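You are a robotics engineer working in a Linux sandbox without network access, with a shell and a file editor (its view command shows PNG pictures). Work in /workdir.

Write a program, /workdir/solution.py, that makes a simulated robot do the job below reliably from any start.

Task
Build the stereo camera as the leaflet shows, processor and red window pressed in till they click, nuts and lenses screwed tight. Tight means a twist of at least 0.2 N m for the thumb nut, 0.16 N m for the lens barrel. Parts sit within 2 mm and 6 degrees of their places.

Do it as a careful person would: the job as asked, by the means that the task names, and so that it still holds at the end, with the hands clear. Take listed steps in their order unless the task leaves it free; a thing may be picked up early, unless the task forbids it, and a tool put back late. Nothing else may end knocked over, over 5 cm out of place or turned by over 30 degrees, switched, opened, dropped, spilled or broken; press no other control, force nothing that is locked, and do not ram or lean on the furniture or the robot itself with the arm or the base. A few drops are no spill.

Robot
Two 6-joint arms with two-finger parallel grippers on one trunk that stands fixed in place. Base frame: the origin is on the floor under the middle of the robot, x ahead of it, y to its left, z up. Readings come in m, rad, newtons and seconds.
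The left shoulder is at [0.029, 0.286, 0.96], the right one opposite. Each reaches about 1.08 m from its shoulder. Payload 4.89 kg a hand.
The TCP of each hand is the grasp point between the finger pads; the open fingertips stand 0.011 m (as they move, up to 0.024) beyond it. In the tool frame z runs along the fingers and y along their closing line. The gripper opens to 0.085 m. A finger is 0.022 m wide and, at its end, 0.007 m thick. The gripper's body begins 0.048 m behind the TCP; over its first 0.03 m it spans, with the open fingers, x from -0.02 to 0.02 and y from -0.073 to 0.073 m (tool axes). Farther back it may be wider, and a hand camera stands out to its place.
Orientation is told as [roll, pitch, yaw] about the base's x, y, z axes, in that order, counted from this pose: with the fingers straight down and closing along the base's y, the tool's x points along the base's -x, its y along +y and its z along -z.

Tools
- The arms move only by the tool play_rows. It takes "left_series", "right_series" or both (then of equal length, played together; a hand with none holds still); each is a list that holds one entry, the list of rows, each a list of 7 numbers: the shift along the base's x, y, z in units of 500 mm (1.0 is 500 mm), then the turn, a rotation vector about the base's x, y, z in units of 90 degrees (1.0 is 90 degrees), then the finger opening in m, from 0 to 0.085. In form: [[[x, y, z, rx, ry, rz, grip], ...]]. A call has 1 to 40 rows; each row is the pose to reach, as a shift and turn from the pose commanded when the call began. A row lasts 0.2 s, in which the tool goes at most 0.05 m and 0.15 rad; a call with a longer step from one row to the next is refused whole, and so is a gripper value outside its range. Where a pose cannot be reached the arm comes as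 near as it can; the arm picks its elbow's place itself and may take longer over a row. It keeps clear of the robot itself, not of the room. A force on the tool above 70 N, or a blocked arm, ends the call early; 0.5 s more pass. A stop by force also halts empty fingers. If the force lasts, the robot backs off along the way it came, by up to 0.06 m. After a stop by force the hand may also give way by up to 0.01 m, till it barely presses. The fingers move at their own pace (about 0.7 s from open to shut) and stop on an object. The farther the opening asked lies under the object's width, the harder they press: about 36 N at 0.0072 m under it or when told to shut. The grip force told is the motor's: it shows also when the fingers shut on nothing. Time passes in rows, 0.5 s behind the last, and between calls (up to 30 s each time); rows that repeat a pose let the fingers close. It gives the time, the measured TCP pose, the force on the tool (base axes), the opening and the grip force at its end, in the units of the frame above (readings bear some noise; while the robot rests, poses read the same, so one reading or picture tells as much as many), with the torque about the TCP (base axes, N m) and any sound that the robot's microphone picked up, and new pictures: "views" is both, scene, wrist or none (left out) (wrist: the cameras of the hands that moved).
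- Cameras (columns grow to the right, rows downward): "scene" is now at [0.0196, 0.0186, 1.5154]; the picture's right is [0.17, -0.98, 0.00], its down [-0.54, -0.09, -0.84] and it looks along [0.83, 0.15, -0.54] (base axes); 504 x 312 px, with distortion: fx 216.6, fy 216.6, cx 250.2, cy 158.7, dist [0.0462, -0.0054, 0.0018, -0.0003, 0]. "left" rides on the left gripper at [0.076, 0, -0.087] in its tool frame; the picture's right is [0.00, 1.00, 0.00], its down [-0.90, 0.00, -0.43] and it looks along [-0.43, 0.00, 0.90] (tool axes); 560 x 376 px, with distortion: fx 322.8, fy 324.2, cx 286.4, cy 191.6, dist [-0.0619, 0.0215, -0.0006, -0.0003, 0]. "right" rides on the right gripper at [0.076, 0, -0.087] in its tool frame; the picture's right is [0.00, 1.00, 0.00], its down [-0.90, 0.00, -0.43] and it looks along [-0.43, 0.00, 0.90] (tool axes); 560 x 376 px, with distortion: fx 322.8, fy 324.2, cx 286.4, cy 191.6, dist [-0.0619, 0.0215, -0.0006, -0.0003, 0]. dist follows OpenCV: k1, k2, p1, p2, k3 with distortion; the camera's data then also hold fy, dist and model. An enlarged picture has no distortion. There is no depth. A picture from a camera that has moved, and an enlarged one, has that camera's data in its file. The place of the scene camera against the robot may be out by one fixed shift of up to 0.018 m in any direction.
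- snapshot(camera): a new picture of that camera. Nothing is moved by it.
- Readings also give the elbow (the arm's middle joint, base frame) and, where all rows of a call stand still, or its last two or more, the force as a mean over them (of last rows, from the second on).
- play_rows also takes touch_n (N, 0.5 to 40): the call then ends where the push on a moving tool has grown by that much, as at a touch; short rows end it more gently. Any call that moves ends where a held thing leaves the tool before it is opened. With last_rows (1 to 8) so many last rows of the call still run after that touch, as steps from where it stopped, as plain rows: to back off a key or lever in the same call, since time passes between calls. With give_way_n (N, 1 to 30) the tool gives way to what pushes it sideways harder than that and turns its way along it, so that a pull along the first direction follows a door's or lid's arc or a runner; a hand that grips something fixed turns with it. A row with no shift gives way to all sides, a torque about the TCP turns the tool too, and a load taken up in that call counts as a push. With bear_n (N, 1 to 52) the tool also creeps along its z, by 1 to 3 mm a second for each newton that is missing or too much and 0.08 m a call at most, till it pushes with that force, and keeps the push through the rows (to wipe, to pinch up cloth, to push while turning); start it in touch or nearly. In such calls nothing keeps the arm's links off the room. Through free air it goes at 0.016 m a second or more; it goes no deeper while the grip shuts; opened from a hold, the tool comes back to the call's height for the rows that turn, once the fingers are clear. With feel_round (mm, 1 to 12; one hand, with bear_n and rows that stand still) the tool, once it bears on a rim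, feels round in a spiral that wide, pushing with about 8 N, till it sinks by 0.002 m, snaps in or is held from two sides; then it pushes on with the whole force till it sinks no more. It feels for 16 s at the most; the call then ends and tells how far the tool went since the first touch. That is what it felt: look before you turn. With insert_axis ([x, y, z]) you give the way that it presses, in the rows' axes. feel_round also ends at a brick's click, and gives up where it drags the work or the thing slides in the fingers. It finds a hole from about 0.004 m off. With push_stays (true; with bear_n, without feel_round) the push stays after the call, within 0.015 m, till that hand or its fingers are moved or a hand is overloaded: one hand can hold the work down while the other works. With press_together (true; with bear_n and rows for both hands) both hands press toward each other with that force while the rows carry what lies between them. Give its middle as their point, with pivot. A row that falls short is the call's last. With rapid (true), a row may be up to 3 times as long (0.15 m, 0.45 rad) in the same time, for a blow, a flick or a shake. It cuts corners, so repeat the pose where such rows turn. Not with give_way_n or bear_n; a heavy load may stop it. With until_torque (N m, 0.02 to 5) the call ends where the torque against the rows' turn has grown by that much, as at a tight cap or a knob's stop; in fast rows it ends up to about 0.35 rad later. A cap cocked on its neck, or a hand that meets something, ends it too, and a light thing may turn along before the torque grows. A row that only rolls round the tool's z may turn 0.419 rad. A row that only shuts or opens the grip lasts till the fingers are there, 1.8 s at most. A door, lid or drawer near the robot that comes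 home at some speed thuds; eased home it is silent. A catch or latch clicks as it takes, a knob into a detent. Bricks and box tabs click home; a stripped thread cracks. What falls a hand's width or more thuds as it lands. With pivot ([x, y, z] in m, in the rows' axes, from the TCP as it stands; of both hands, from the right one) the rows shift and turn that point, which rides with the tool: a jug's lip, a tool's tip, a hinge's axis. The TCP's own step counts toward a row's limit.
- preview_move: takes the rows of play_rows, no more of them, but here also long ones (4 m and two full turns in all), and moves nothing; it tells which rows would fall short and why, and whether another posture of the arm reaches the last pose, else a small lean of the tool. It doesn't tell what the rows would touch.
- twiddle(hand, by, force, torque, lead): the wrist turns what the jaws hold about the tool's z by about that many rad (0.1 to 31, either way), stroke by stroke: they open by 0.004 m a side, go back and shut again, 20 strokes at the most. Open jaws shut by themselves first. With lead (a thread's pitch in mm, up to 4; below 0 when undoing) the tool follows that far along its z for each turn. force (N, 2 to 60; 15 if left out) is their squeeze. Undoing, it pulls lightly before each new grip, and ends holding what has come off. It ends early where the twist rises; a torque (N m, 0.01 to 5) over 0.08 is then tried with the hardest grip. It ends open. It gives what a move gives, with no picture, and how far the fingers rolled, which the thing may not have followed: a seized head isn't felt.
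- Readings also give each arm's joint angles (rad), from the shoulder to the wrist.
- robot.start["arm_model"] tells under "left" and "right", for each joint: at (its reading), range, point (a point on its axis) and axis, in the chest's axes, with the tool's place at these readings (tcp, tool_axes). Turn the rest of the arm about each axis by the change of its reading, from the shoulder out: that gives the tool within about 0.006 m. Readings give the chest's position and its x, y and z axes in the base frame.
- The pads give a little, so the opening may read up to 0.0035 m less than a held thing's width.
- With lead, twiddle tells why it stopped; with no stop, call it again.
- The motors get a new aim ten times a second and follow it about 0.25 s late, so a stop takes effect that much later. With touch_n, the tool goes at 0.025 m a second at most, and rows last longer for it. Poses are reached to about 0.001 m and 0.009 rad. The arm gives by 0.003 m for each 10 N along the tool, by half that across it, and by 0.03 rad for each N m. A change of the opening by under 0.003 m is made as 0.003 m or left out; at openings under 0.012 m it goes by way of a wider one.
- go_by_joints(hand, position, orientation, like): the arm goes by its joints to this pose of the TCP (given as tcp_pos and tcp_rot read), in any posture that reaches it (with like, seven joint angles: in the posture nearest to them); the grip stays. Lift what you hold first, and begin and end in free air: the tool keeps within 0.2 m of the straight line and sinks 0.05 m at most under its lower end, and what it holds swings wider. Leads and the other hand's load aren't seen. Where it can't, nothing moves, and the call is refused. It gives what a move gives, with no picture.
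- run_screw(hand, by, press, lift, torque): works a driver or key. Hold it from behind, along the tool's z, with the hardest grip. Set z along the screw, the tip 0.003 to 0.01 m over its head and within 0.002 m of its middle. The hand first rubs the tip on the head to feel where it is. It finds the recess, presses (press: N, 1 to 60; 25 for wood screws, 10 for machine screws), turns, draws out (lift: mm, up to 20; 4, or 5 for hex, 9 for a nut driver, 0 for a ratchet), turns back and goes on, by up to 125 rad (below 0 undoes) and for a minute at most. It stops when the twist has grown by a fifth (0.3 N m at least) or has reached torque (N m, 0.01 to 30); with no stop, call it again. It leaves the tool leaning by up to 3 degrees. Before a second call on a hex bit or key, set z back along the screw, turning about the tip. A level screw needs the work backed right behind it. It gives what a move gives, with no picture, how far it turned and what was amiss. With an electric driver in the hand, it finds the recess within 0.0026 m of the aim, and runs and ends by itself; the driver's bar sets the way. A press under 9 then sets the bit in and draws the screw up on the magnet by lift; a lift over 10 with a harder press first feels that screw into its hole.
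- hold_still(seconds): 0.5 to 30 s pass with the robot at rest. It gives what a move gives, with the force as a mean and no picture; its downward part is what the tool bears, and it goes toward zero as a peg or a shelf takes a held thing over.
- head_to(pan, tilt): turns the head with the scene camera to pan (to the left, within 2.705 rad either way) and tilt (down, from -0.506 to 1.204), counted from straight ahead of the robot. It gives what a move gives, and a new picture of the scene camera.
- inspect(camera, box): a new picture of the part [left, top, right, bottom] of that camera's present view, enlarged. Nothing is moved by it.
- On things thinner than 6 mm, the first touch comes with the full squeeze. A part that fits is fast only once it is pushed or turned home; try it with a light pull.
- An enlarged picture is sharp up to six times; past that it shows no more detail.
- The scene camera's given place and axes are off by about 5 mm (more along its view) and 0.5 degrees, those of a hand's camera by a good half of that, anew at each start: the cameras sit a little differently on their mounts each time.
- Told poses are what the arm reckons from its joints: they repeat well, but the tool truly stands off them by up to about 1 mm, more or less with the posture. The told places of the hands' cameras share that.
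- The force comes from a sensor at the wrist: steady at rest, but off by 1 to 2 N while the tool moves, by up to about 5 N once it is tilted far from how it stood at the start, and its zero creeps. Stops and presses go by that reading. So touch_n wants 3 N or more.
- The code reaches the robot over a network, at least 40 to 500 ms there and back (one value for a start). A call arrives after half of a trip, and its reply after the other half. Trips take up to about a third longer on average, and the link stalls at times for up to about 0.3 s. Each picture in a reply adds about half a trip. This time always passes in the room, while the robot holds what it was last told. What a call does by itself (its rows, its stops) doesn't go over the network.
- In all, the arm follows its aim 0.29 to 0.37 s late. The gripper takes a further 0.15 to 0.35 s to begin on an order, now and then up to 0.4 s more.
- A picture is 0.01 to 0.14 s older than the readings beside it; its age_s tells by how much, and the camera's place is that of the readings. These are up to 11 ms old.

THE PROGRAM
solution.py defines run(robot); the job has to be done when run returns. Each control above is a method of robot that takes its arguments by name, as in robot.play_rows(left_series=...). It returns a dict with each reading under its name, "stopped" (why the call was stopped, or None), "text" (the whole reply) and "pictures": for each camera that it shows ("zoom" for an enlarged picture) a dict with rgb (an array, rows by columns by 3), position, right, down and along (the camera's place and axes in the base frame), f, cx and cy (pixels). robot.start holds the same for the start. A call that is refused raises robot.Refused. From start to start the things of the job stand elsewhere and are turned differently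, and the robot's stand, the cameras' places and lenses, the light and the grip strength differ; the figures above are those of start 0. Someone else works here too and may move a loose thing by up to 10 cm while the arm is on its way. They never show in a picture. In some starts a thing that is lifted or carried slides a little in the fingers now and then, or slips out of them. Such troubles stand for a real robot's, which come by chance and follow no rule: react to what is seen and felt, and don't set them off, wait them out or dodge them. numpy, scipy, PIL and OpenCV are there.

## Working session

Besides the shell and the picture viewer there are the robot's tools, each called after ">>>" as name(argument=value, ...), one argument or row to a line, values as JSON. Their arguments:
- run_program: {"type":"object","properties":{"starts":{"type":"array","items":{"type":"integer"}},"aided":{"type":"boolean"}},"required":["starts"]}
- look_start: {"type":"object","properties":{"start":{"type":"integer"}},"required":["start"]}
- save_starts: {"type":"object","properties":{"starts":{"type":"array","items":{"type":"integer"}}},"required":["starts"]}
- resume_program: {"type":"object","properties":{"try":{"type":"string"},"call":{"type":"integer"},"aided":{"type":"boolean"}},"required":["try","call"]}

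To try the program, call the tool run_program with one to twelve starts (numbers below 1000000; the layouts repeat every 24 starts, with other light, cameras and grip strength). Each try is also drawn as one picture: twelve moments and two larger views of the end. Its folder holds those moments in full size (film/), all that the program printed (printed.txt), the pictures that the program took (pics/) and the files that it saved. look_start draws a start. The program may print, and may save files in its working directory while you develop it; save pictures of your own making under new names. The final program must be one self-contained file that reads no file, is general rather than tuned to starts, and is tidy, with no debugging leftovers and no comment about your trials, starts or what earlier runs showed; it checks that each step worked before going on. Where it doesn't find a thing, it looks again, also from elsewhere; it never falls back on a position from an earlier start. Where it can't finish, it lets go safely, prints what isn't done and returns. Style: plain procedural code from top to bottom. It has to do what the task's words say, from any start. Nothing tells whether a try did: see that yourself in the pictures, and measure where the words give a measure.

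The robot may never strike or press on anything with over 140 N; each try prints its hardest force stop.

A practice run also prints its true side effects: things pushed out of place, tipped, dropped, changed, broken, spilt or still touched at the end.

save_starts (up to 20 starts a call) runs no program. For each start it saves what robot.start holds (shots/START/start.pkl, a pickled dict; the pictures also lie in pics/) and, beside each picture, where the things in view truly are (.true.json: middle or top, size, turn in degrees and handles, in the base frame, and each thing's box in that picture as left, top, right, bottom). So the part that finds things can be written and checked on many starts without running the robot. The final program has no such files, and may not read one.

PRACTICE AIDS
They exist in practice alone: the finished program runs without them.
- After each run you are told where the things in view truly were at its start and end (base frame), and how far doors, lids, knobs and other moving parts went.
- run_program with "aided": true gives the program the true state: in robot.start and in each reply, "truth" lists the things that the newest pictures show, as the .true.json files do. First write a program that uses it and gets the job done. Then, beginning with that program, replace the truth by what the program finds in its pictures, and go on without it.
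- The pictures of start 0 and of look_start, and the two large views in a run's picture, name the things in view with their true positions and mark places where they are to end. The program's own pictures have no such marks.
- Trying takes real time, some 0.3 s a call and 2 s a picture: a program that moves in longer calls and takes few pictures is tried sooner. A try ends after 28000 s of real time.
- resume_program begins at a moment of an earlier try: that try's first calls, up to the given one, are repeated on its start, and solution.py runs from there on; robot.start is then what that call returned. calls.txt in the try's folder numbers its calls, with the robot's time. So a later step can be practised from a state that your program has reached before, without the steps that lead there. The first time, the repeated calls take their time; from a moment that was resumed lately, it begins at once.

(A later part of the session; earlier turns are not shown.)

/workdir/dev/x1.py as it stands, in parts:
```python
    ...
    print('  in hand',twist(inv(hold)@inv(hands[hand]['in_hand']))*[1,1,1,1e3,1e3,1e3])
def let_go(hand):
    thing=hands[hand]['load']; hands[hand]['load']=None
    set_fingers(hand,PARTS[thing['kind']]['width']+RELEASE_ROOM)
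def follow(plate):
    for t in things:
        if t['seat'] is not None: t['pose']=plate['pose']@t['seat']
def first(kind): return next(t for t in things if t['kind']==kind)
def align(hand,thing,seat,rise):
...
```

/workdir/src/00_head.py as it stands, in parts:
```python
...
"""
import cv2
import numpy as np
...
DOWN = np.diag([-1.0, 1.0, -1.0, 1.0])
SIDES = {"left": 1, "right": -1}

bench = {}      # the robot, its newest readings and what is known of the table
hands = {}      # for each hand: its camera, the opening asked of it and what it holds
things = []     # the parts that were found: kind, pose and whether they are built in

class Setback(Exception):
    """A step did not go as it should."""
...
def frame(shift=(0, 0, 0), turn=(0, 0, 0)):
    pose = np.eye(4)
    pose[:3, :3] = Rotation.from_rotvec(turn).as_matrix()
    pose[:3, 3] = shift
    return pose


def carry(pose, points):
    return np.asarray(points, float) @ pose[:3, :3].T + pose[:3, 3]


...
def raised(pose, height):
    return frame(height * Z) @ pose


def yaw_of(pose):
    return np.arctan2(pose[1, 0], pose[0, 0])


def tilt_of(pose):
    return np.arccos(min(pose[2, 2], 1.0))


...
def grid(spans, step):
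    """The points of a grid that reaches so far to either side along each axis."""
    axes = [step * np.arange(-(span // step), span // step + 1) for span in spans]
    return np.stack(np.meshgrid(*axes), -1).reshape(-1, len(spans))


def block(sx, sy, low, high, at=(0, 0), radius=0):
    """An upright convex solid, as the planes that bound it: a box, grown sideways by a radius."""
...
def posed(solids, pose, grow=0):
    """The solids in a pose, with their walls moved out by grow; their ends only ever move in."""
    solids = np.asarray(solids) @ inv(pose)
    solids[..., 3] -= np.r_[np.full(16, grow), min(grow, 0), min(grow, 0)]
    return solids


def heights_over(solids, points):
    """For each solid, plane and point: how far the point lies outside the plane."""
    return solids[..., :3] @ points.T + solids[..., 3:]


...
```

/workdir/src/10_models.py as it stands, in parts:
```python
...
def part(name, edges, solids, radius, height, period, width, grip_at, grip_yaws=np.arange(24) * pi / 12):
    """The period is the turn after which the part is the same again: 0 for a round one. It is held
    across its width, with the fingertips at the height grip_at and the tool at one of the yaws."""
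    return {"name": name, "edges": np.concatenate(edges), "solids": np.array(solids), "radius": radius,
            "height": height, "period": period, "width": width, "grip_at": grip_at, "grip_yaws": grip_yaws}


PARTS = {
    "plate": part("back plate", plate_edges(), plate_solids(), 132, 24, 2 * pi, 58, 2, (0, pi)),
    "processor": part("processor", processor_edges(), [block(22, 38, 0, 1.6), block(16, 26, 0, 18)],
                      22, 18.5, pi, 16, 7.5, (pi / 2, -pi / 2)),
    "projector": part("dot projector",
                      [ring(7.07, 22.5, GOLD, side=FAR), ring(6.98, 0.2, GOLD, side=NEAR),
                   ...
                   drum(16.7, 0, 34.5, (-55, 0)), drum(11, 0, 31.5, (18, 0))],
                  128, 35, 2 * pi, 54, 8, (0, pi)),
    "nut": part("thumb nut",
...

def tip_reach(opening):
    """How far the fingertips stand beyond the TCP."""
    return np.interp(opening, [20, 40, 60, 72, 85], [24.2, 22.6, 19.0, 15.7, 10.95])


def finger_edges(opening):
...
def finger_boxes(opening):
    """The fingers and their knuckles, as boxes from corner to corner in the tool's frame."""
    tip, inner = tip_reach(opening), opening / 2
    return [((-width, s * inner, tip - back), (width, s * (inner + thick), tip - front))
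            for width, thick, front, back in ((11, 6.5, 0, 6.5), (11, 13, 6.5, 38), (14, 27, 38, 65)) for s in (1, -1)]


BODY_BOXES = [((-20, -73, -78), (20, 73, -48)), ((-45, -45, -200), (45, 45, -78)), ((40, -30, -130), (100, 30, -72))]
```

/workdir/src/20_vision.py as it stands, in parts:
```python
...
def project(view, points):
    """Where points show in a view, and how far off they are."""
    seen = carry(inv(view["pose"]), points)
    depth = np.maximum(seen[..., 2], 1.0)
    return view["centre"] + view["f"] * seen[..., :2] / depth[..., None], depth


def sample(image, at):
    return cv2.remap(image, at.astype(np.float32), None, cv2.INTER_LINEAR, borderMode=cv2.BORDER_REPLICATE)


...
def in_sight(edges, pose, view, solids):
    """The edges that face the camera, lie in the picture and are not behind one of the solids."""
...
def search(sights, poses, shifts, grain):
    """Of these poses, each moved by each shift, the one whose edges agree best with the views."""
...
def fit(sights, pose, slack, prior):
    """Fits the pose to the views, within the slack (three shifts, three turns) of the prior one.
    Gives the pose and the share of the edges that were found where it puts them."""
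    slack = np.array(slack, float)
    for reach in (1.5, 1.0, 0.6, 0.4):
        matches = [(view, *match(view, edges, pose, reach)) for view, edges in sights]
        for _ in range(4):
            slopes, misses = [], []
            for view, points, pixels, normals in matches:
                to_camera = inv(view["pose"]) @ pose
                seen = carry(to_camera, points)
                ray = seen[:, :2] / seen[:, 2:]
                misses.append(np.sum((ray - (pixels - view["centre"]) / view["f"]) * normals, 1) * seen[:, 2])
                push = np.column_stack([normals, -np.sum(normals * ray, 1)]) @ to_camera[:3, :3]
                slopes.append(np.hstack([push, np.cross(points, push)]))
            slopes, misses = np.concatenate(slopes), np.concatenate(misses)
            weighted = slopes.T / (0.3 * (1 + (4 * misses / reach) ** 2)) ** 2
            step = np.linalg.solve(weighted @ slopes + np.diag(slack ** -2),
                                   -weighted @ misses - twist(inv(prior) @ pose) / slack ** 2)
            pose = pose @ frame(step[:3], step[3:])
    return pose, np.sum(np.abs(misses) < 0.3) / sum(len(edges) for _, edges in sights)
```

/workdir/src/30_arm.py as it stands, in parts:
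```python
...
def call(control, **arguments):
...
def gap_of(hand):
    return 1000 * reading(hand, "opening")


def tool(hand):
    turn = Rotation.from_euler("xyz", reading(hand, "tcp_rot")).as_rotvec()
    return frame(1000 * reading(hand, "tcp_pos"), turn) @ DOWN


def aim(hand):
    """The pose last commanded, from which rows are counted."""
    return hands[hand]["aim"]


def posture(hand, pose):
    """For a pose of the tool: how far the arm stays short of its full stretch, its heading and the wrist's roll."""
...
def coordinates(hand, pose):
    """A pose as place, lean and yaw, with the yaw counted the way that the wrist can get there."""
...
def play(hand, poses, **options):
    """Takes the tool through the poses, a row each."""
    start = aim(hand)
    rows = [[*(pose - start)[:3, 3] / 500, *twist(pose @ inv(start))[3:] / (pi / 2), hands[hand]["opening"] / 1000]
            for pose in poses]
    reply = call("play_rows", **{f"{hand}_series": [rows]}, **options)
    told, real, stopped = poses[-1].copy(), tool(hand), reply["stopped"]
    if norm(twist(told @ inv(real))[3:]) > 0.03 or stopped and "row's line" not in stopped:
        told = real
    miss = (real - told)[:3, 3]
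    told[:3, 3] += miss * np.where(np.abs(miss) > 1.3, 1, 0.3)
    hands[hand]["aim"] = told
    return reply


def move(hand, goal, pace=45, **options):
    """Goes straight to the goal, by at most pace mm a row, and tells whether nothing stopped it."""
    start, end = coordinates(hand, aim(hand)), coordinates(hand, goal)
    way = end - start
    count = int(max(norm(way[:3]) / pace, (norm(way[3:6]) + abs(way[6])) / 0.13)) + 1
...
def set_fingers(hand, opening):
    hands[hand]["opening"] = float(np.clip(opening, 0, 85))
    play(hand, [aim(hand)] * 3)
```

View /workdir/pics/m1.png

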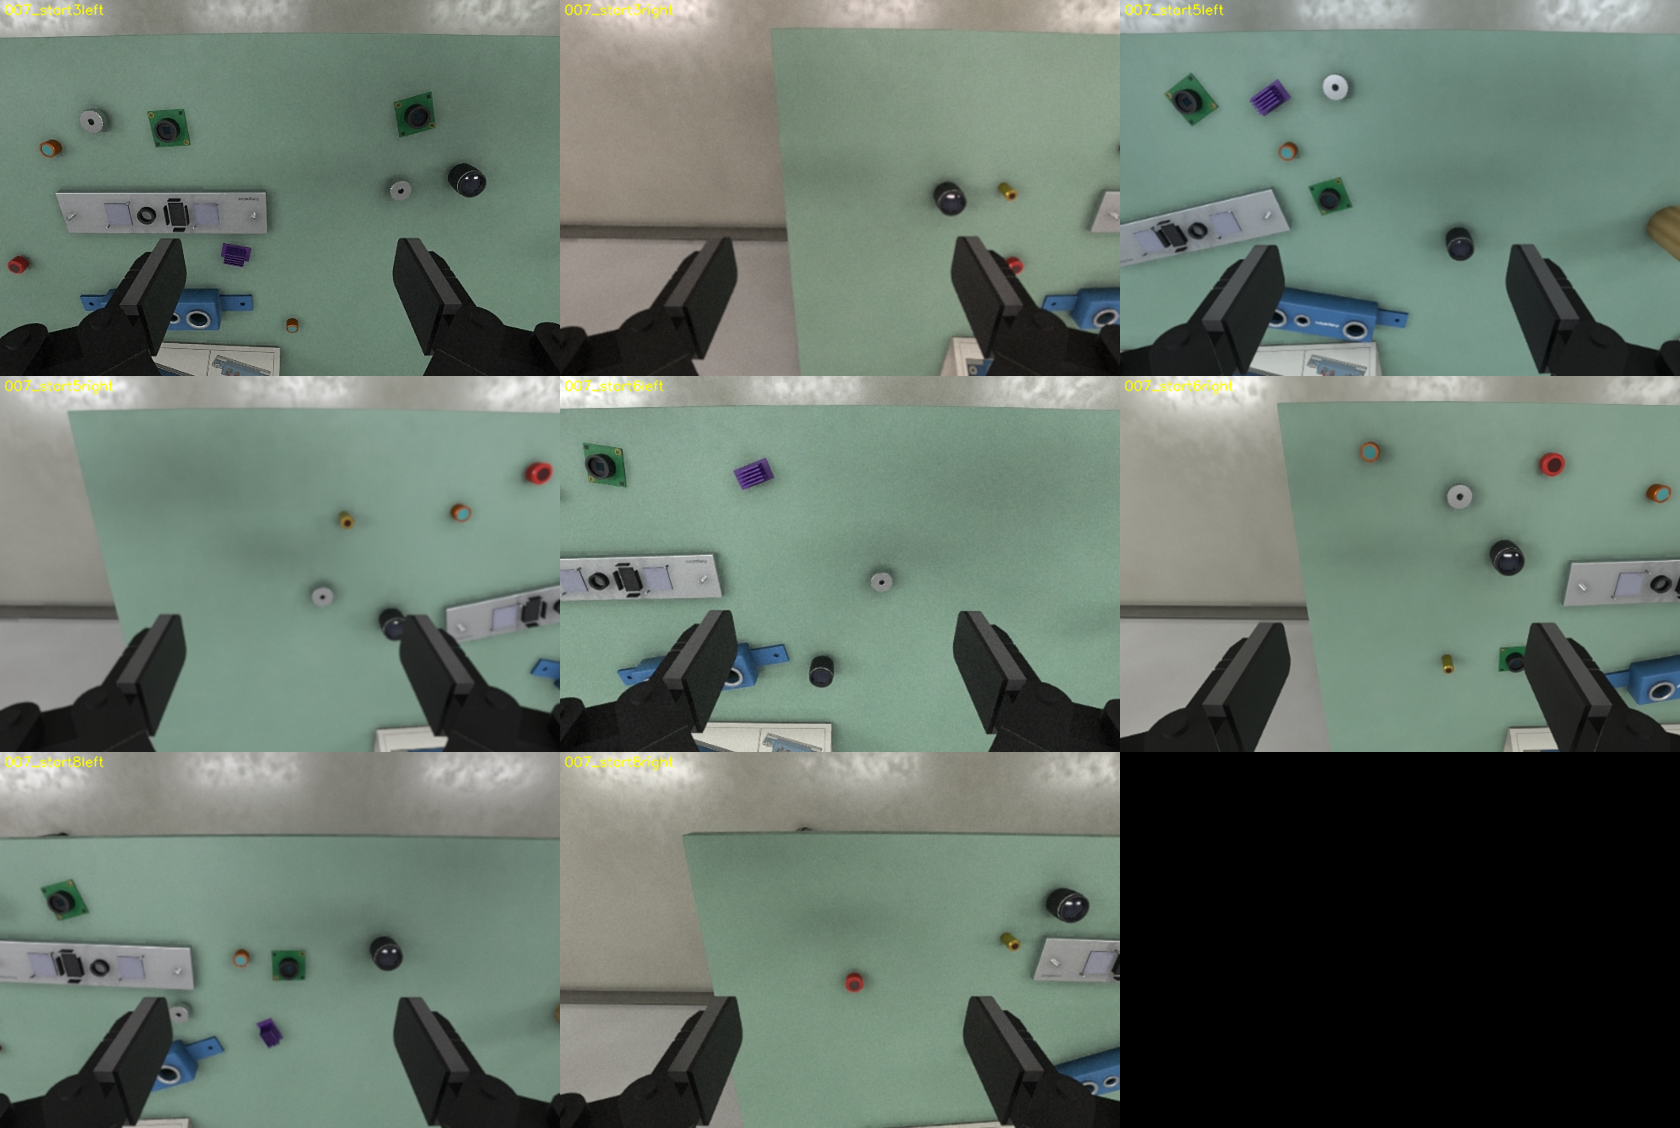

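View /workdir/runs/022_start11/film.png

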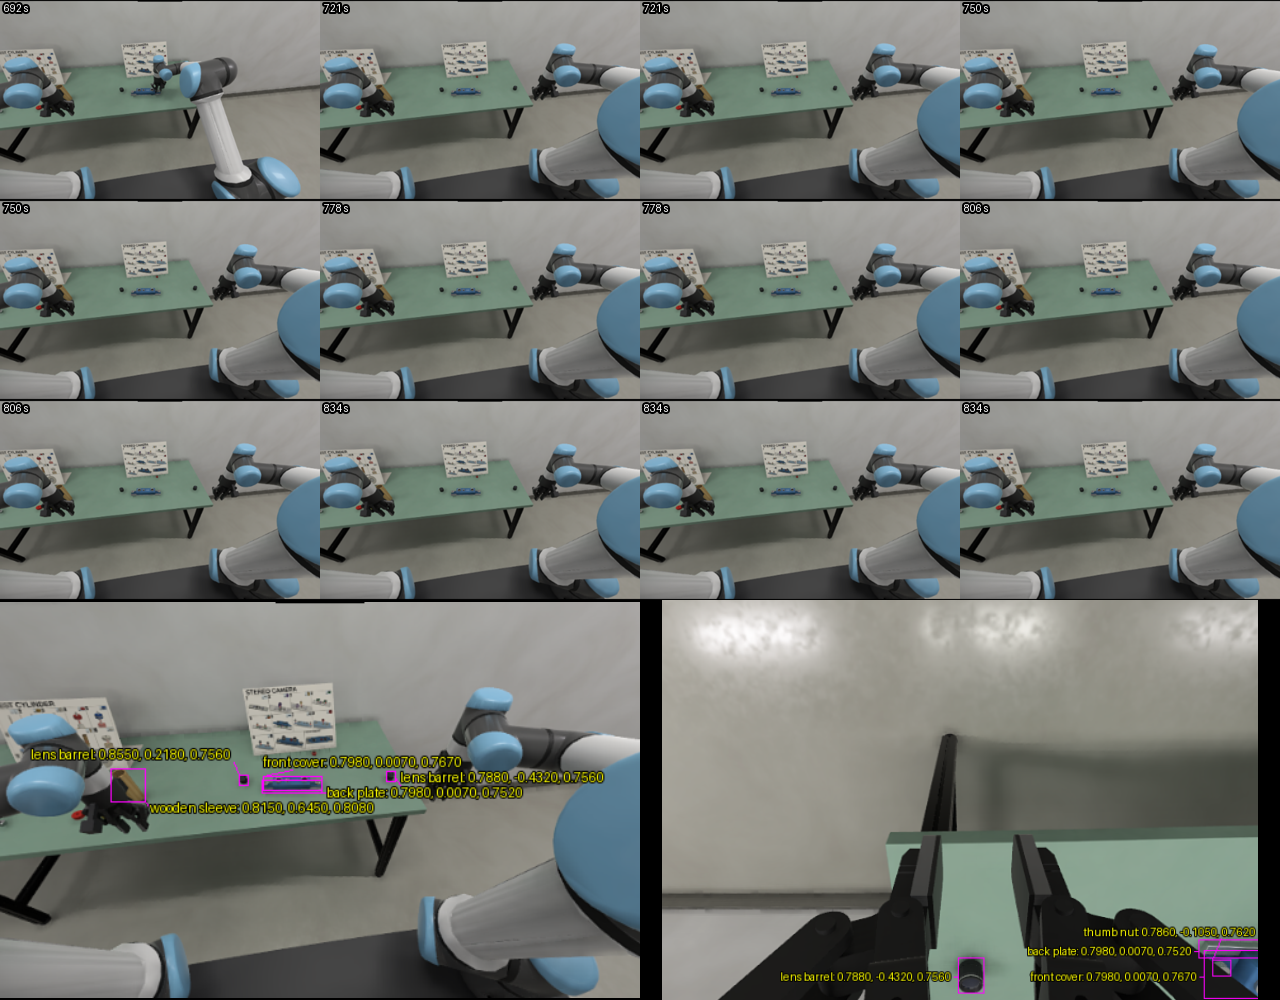

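```bash
cd /workdir; cp -r src src_old1; python3 - <<'E'
p='src/00_head.py'; s=open(p).read()
s=s.replace('''SIDES = {"left": 1, "right": -1}
''','''SIDES = {"left": 1, "right": -1}
TABLE = 740
''')
s=s.replace('''things = []     # the parts that were found: kind, pose and whether they are built in''','''things = []     # the parts that were found: kind, pose and, once built in, the seat on the back plate''')
s=s.replace('''def tilt_of(pose):
    return np.arccos(min(pose[2, 2], 1.0))
''','''def upright(pose, height):
    """The same place and yaw, but level and at this height."""
    return frame((*pose[:2, 3], height), yaw_of(pose) * Z)
''')
open(p,'w').write(s)

p='src/10_models.py'; s=open(p).read()
s=s.replace("128, 35, 2 * pi, 54, 8, (0, pi))","128, 35, 2 * pi, 54, 6, (0, pi))")
s=s.replace('''def tip_reach(opening):''','''# The leaflet's steps. For each: the part, its place along the back plate, and heights above the table of its
# underside: where it clears what it goes into, under which it has found its way in, where it comes to
# rest, and where it is home.
STEPS = [dict(zip(("kind", "x", "over", "entered", "rest", "home"), step)) for step in (
    ("processor", -19, 19.5, 15.2, 13.1, 12),
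    ("projector", 18, 20.5, 14.5, 10, 10),
    ("board", 55, 21, 16, 12, 12),
    ("board", -55, 21, 16, 12, 12),
    ("filter", 55, 28.5, 23.3, 21.1, 21.1),
    ("filter", -55, 28.5, 23.3, 21.1, 21.1),
    ("cover", 0, 38, 20, 10, 10),
    ("nut", 113, 27, 22.8, 21.3, 14.3),
    ("nut", -113, 27, 22.8, 21.3, 14.3),
    ("window", 18, 44.5, 40.5, 38.6, 37.5),
    ("lens", 55, 47.5, 43.8, 42.5, 38.5),
    ("lens", -55, 47.5, 43.8, 42.5, 38.5))]
PRESSED = {"processor": 18.4, "window": 16}     # the height of the face to press on
SCREWED = {"nut": 0.2, "lens": 0.16}            # the twist that counts as tight, in N m
PITCH = 1


def tip_reach(opening):''')
open(p,'w').write(s)

p='src/20_vision.py'; s=open(p).read()
s=s.replace('''    for reach in (1.5, 1.0, 0.6, 0.4):
''','''    pixel = max(project(view, pose[:3, 3])[1] / view["f"] for view, _ in sights)
    tolerance = max(0.3, 0.9 * pixel)
    for reach in tolerance * np.array([5, 3.3, 2, 1.3]):
''')
s=s.replace("weighted = slopes.T / (0.3 * (1","weighted = slopes.T / (tolerance * (1").replace("np.abs(misses) < 0.3)","np.abs(misses) < tolerance)")
open(p,'w').write(s)

p='src/30_arm.py'; s=open(p).read()
s=s.replace('''    hands[hand]["aim"] = told
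    return reply
''','''    hands[hand]["aim"] = told
    load = hands[hand]["load"]
    if load and ("left the tool" in (stopped or "") or gap_of(hand) < PARTS[load["kind"]]["width"] - 5):
        let_go(hand)
        forget(load)
        raise Setback(f"the {PARTS[load['kind']]['name']} slipped out of the fingers")
    return reply
''')
s+='''
def let_go(hand):
    load, hands[hand]["load"] = hands[hand]["load"], None
    set_fingers(hand, max(gap_of(hand), PARTS[load["kind"]]["width"]) + RELEASE_ROOM)


'''
s=s.replace("    play(hand, [aim(hand)] * 3)\n\n\ndef let_go","    play(hand, [aim(hand)] * 3)\n\n\ndef let_go")
open(p,'w').write(s)
E
cat > src/40_look.py <<'E'
# ---------------------------------------------------------------- Keeping track of the parts

def forget(thing):
    things[:] = [other for other in things if other is not thing]


def loose(kind):
    return [thing for thing in things if thing["kind"] == kind and thing["seat"] is None]


def built(kind, x):
    """The part of this kind that sits at this place along the back plate, if there is one."""
    return next((thing for thing in things if thing["kind"] == kind and thing["seat"] is not None
                 and abs(thing["seat"][0, 3] - x) < 10), None)


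def update(thing, pose):
    """Notes the thing's pose. The back plate and all that is built in go together."""
    thing["pose"] = pose
    if thing["seat"] is not None:
        bench["work"] = pose @ inv(thing["seat"])
        for other in things:
            if other["seat"] is not None:
                other["pose"] = bench["work"] @ other["seat"]


def solids_around(*but):
    solids = [posed(PARTS[thing["kind"]]["solids"], thing["pose"]) for thing in things
              if not any(thing is other for other in but)]
    return np.concatenate([np.zeros((0, 18, 4)), *solids])


# ---------------------------------------------------------------- Looking closely

def camera_of(hand):
    return {"pose": tool(hand) @ hands[hand]["mount"], "f": hands[hand]["f"], "centre": hands[hand]["centre"]}


def zoom(hand, point, radius):
    """An enlarged view from the hand's camera that shows at least the radius around the point."""
    camera, size = camera_of(hand), hands[hand]["size"]
    at, depth = project(camera, point)
    half = size * np.clip(radius * camera["f"] / depth / size[1], 1 / 12, 1 / 2)
    at = np.clip(at, half, size - half)
    picture = call("inspect", camera=hand, box=[int(edge) for edge in (*at - half, *at + half)])["pictures"]["zoom"]
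    return {"image": cv2.GaussianBlur(picture["rgb"].astype(np.float32), (0, 0), 0.8), "pose": camera["pose"],
            "f": picture["f"], "centre": np.array([picture["cx"], picture["cy"]])}


def close_up(hand, thing, margin):
    model = PARTS[thing["kind"]]
    radius = min(model["radius"] + model["height"] / 4 + margin, 70)
    return zoom(hand, carry(thing["pose"], model["height"] / 2 * Z), radius)


def calibrate(hand):
    """Finds how the camera really sits on the hand, from where it sees the open fingers, and tells whether it could."""
    pose, edges = tool(hand), finger_edges(gap_of(hand))
    views = [zoom(hand, carry(pose, (0, 46 * s, -8)), 24) for s in (1, -1)]
    sights = [(view, in_sight(edges, pose, view, np.zeros((0, 1, 4)))) for view in views]
    shifts = grid((8, 8, 16), 1) @ views[0]["pose"][:3, :3].T
    seen = search([(view, edges[::2]) for view, edges in sights], [pose], shifts, 1)
    seen, share = fit(sights, seen, (10, 10, 10, 0.01, 0.01, 0.01), seen)
    if share > 0.7:
        hands[hand]["mount"] = inv(seen) @ views[0]["pose"]
    return share > 0.7


def sighting(hand, thing, pose, view):
    """The view, with those edges of the thing that it should show."""
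    model = PARTS[thing["kind"]]
    fingers = [block(abs(b[0] - a[0]), abs(b[1] - a[1]), a[2], b[2], ((a[0] + b[0]) / 2, (a[1] + b[1]) / 2))
               for a, b in finger_boxes(gap_of(hand))]
    solids = [posed(model["solids"], pose, -0.7), posed(solids_around(thing), np.eye(4), 1.2),
              posed(fingers, tool(hand), 0.7)]
    return view, in_sight(model["edges"], pose, view, np.concatenate(solids))


def measure(hand, thing, view, pose, span, swing=0.1, rise=0.3, tilt=0.004):
    """Fits the thing to the view, after a search of span mm and swing rad around the pose. Rise and tilt tell
    how unsure its height and level are. Gives its pose and the share of the edges that bear it out."""
    swing = swing if PARTS[thing["kind"]]["period"] else 0
    slack = (3, 3, rise, tilt, tilt, 0.1 if swing else 1e-4)
    for grain in (2, 1, 0):
        edges = sighting(hand, thing, pose, view)[1]
        if len(edges) < 12:
            return pose, 0
        if grain and span > 2 * (grain - 1):
            step = grain / norm(edges[:, 0, :2], axis=1).max()
            poses = [pose @ frame(turn=turn * Z) for turn in grid([swing], step)]
            pose = search([(view, edges[::grain])], poses, grid((span, span, 0), grain), grain)
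            span, swing = min(span, 2), min(swing, step)
    return fit([(view, edges)], pose, slack, pose)


def locate(hand, thing, view):
    """Measures the thing near where it should stand."""
    level = TABLE + thing["seat"][2, 3] if thing["seat"] is not None else thing["level"]
    pose, share = measure(hand, thing, view, upright(thing["pose"], level), 8)
    if share < 0.55:
        raise Setback(f"the {PARTS[thing['kind']]['name']} is not where it was")
    update(thing, pose)


E
cat > src/45_survey.py <<'E'
# ---------------------------------------------------------------- Finding the parts on the table

CELL = 10
CELLS = np.stack(np.meshgrid(np.arange(400, 1200, CELL), np.arange(-700, 701, CELL), [TABLE], indexing="ij"), -1)[:, :, 0]


def off_table(image):
    """Which pixels do not show the table's green."""
    logs = np.log(image + 10)
    tint, light = logs[..., ::2] - logs[..., 1:2], logs[..., 1]
    green = (tint[..., 0] < -0.08) & (tint[..., 1] < 0) & (image[..., 1] > 50)
    if green.mean() < 0.02:
        return np.ones(green.shape, bool)
    return (norm(tint - np.median(tint[green], 0), axis=2) > 0.11) | (light < np.median(light[green]) - 0.8)


def silhouette(view, thing, margin):
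    points = PARTS[thing["kind"]]["edges"][:, 0]
    at, depth = project(view, carry(thing["pose"], np.vstack([points, points * [1, 1, 0]])))
    shape, hull = np.zeros(view["image"].shape[:2], np.uint8), cv2.convexHull(at.round().astype(np.int32))
    if depth.min() > 30:
        cv2.fillConvexPoly(shape, hull, 1)
        cv2.polylines(shape, [hull], True, 1, 1 + int(2 * margin * view["f"] / depth.mean()))
    return shape > 0


def on_level(view, pixels, level):
    """The points at this height that the pixels show."""
    rays = np.column_stack([(pixels - view["centre"]) / view["f"], np.ones(len(pixels))]) @ view["pose"][:3, :3].T
    return view["pose"][:3, 3] + rays * (level - view["pose"][2, 3]) / np.minimum(rays[:, 2:], -0.1)


def identify(hand, view, pixels):
    """The part that makes this blob in the view, if it is one."""
    points = on_level(view, pixels, TABLE + 10)
    middle, sides, angle = cv2.minAreaRect(points[:, :2].astype(np.float32))
    yaw, length = np.radians(angle) + (sides[0] < sides[1]) * pi / 2, max(sides)
    if 200 < length < 330 and min(sides) < 130:
        guesses = [(kind, yaw + flip, 0.1) for kind in ("plate", "cover") for flip in (0, pi)]
    elif 10 < length < 85:
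        guesses = [(kind, 0, pi / 2) for kind, model in PARTS.items() if 0.2 * length < model["radius"] < 1.2 * length]
    else:
        return None
    closer, middle = zoom(hand, (*middle, TABLE + 10), length / 2 + 12), project(view, (*middle, TABLE + 10))[0]
    best, found = 0.6, None
    for kind, yaw, swing in guesses:
        thing = {"kind": kind, "seat": None, "level": TABLE}
        guess = frame(on_level(view, middle[None], TABLE + PARTS[kind]["height"] / 2)[0], yaw * Z)
        thing["pose"], share = measure(hand, thing, closer, upright(guess, TABLE), 10, swing)
        if share > best:
            best, found = share, thing
    return found


def look_around(hand):
    """Brings what is known of the parts and of the bare table up to date with all that the hand's camera shows."""
    view = zoom(hand, tool(hand)[:3, 3], np.inf)
    taken = off_table(view["image"])
    for thing in [thing for thing in things if thing["seat"] is None and thing is not hands[hand]["load"]]:
        shape = silhouette(view, thing, 0)
        if shape.sum() > 30 and not shape[[0, -1]].any() and not shape[:, [0, -1]].any() and taken[shape].mean() < 0.15:
            forget(thing)
    strange = np.zeros_like(taken)
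    while True:
        for thing in things:
            taken &= ~silhouette(view, thing, 6)
        count, labels, boxes, _ = cv2.connectedComponentsWithStats((taken & ~strange).astype(np.uint8))
        whole = np.all((boxes[:, :2] > 0) & (boxes[:, :2] + boxes[:, 2:4] < taken.shape[::-1]), 1)
        blobs = [label for label in range(1, count) if whole[label] and boxes[label, 4] > 25]
        if not blobs:
            break
        blob = labels == max(blobs, key=lambda label: boxes[label, 4])
        found = identify(hand, view, np.argwhere(blob)[:, ::-1])
        if found and not any(norm((found["pose"] - thing["pose"])[:2, 3]) < 12 for thing in things):
            things.append(found)
        else:
            strange |= blob
    state = sample(np.where(strange, 1, np.where(taken, 0, 2)).astype(np.float32), project(view, CELLS)[0])
    at = project(view, CELLS)[0]
    shown = np.all((at > 2) & (at < np.array(taken.shape[::-1]) - 3), 2)
    bench["bare"][shown & (state == 2)] = True
    bench["bare"][shown & (state == 1)] = False


E
cat > src/50_plan.py <<'E'
# ---------------------------------------------------------------- Choosing hand, hold and way

FINGER_ROOM = 16    # how much wider than a part the fingers come down around it
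RELEASE_ROOM = 6    # and how much wider they open to let go of it


def box_points(boxes, step):
    return np.concatenate([np.stack(np.meshgrid(*(np.linspace(a, b, int(abs(b - a) / step) + 2)
                                                  for a, b in zip(*box))), -1).reshape(-1, 3) for box in boxes])


@cache
def hand_points(opening):
    boxes = finger_boxes(opening)
    return np.vstack([box_points(boxes[:2], 4), box_points(boxes[2:], 8), box_points(BODY_BOXES, 15)])


def gaps(points, solids):
    """How far each solid lies from the nearest of the points."""
    return heights_over(solids, points).max(1).min(1)


def strain(hand, pose, opening, solids):
    """How awkward a pose of the tool is: infinite where the arm can't take it or the hand would touch something."""
    slack, _, roll = posture(hand, pose)
    slack = min(slack, posture(hand, raised(pose, 70))[0])
    if slack < 4 or abs(roll) > 2.85:
        return np.inf
    points = carry(pose, hand_points(opening))
    points = points[points[:, 2] < max(TABLE + 85, points[:, 2].min() + 1)]
    room = gaps(points, solids[gaps(pose[None, :3, 3], solids) < 170])
    if np.any(room < 0.5) or points[:, 2].min() < TABLE + 1:
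        return np.inf
    return 0.5 * abs(roll) + 20 / slack + np.sum(6 / (room[room < 12] + 2) - 6 / 14)


def holds(kind, pitch=0.0, roll=0.0):
    """The poses of the tool, in the part's frame, with which it can hold the part. To reach farther it can
    lean about its closing line (pitch) and across it (roll)."""
    model = PARTS[kind]
    height = 4 + 4 * np.sin(abs(pitch)) + (model["width"] / 2 + 2) * np.sin(abs(roll)) if pitch or roll else model["grip_at"]
    fingertip = frame((-7 * np.sign(pitch), 0, tip_reach(model["width"]))) @ DOWN
    return [frame((x, 0, height), yaw * Z) @ frame(turn=roll * X) @ frame(turn=pitch * Y) @ fingertip
            for yaw in model["grip_yaws"] for x in ((0, -25, 25) if model["radius"] > 100 else (0,))]


def takes(thing, start, leans=((0, 0),)):
    """The ways to take the thing at the start, the least awkward first: (cost, hand, hold)."""
    solids, opening = solids_around(thing), PARTS[thing["kind"]]["width"] + FINGER_ROOM
    ways = [(strain(hand, start @ hold, opening, solids) + 4 * abs(pitch) + 8 * abs(roll)
             + 0.04 * abs(carry(hold, 22 * Z)[0]), hand, hold)
            for pitch, roll in leans for hold in holds(thing["kind"], pitch, roll) for hand in SIDES]
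    return sorted((way for way in ways if way[0] < np.inf), key=lambda way: way[0])


def alike(kind, pose):
    """The poses in which the part is the same as in this one."""
    return [pose @ frame(turn=turn * Z) for turn in np.arange(0, 2 * pi - 0.01, PARTS[kind]["period"] or pi / 12)]


def direct_way(thing, start, goal):
    """The least awkward way to take the thing from start to goal in one upright hold: (cost, hand, hold, goal)."""
    model, solids, ways = PARTS[thing["kind"]], solids_around(thing), []
    options = takes(thing, start)
    for side in SIDES:
        for cost, hand, hold in [option for option in options if option[1] == side][:24 if model["period"] else 3]:
            ways += [(cost + strain(hand, end @ hold, model["width"] + RELEASE_ROOM, solids)
                      + 0.15 * abs(coordinates(hand, end @ hold) - coordinates(hand, start @ hold))[6], hand, hold, end)
                     for end in alike(thing["kind"], goal)]
    return min(ways, key=lambda way: way[0], default=(np.inf, None, None, None))


def stretch_left(hand, point):
    """How far the arm stays short of its full stretch with the fingers straight down over the point."""
    return posture(hand, frame((*point[:2], TABLE + 100)) @ DOWN)[0]


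def free_spots(thing, toward):
    """Poses in which the thing would stand free on the table, the roomiest and least out of the way first."""
    model = PARTS[thing["kind"]]
    room = CELL * (cv2.distanceTransform(bench["bare"].astype(np.uint8), cv2.DIST_L2, 5) - 1)
    footprints = solids_around(thing)[:, :16]
    room = np.minimum(room, heights_over(footprints, CELLS.reshape(-1, 3)).max(1).min(0).reshape(room.shape))
    cells, spots = np.argwhere(room[::2, ::2] > 20) * 2, []
    places = CELLS[tuple(cells.T)]
    detour = norm(places - thing["pose"][:3, 3], axis=1) + 1.2 * norm(places - toward, axis=1)
    for turn in grid([pi / 2], pi / 12)[:, 0] if model["period"] else [0]:
        yaw = yaw_of(thing["pose"]) + turn
        rim = (carry(frame(turn=yaw * Z), model["edges"][::3, 0])[:, :2] / CELL).round().astype(int)
        covered = np.clip(cells[:, None] + np.unique(rim, axis=0), 0, np.array(room.shape) - 1)
        clear = room[covered[..., 0], covered[..., 1]].min(1)
        spots += [(way / 100 + 60 / gap + abs(turn), place, yaw)
                  for way, gap, place in zip(detour, clear, places) if gap > 12]
    return (frame(place, yaw * Z) for _, place, yaw in sorted(spots, key=lambda spot: spot[0]))


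def stopover(thing, hand, hold, toward, suits):
    """A free spot where this hold can set the thing down and that suits what is to come, if there is one."""
    solids, opening = solids_around(thing), PARTS[thing["kind"]]["width"] + FINGER_ROOM
    spots = (spot for spot in free_spots(thing, toward)
             if stretch_left(hand, spot[:3, 3]) > 20 and suits(spot) and strain(hand, spot @ hold, opening, solids) < 4)
    return next(spots, None)


# ---------------------------------------------------------------- Getting about

def clear_height(hand, goal):
    """The height of the TCP at which the hand and its load pass over all that is on the way to the goal."""
    start, load = tool(hand), hands[hand]["load"]
    way = np.linspace(start[:2, 3], goal[:2, 3], 30)
    leaning = max(start[2, 2], goal[2, 2]) > -0.99
    reach = max(160 if leaning else 70, PARTS[load["kind"]]["radius"] + 45 if load else 0)
    tops = [thing["pose"][2, 3] + PARTS[thing["kind"]]["height"] for thing in things if thing is not load
            and gaps(np.c_[way, np.zeros(30)], posed(PARTS[thing["kind"]]["solids"], thing["pose"])[:, :16]).min() < reach]
    hang = start[2, 3] - load["pose"][2, 3] + (16 if leaning else 0) if load else 25
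    return max(tops + [TABLE + 10]) + hang + (12 if load else 30)


def go(hand, goal, pace=45):
    """A move through free air, which nothing should stop."""
    if not move(hand, goal, pace):
        raise Setback(f"the {hand} arm was stopped: {bench['readings']['stopped']}")


def cross(hand, goal):
    """Goes up, across and down to the goal."""
    start, level = aim(hand), clear_height(hand, goal)
    pace = 18 if hands[hand]["load"] else 45
    if start[2, 3] < level - 1:
        go(hand, raised(start, level - start[2, 3]), pace)
    if goal[2, 3] < level - 1:
        go(hand, raised(goal, level - goal[2, 3]), pace)
    go(hand, goal, pace)


def park(hand):
    cross(hand, frame((470, 430 * SIDES[hand], TABLE + 230)) @ DOWN)
    hands[hand]["out"] = False


def travel(hand, goal):
    """Crosses to the goal once the other arm has made room."""
    for other in SIDES:
        if other != hand and hands[other]["out"]:
            park(other)
    hands[hand]["out"] = True
    cross(hand, goal)


def survey_from(hand, x, y, height=260):
    """Looks around from above this place; far places are looked at from nearer by, with the hand leaning."""
    lean = 0.25 if x > 780 else 0
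    hands[hand]["opening"] = 85
    travel(hand, frame((min(x, 820), y, TABLE + height), -lean * Y) @ DOWN)
    look_around(hand)


def survey(shift=0):
    for hand, side in SIDES.items():
        for x, y in ((660, 400), (660, 230), (660, 70), (810, 70), (810, 230), (810, 400)):
            survey_from(hand, x - shift / 2, side * y + shift, 260 + abs(shift) / 2)


E
sed -i 's/^import cv2$/from functools import cache\n\nimport cv2/' src/00_head.py; head -14 src/00_head.py
```

```text
"""Builds the stereo camera of the leaflet.

Lengths are in mm, angles in rad, and a pose is a 4 x 4 matrix in the robot's base frame.
"""
from functools import cache

import cv2
import numpy as np
from numpy import pi
from numpy.linalg import inv, norm
from scipy.ndimage import gaussian_filter1d
from scipy.spatial.transform import Rotation

X, Y, Z = np.eye(3)
```

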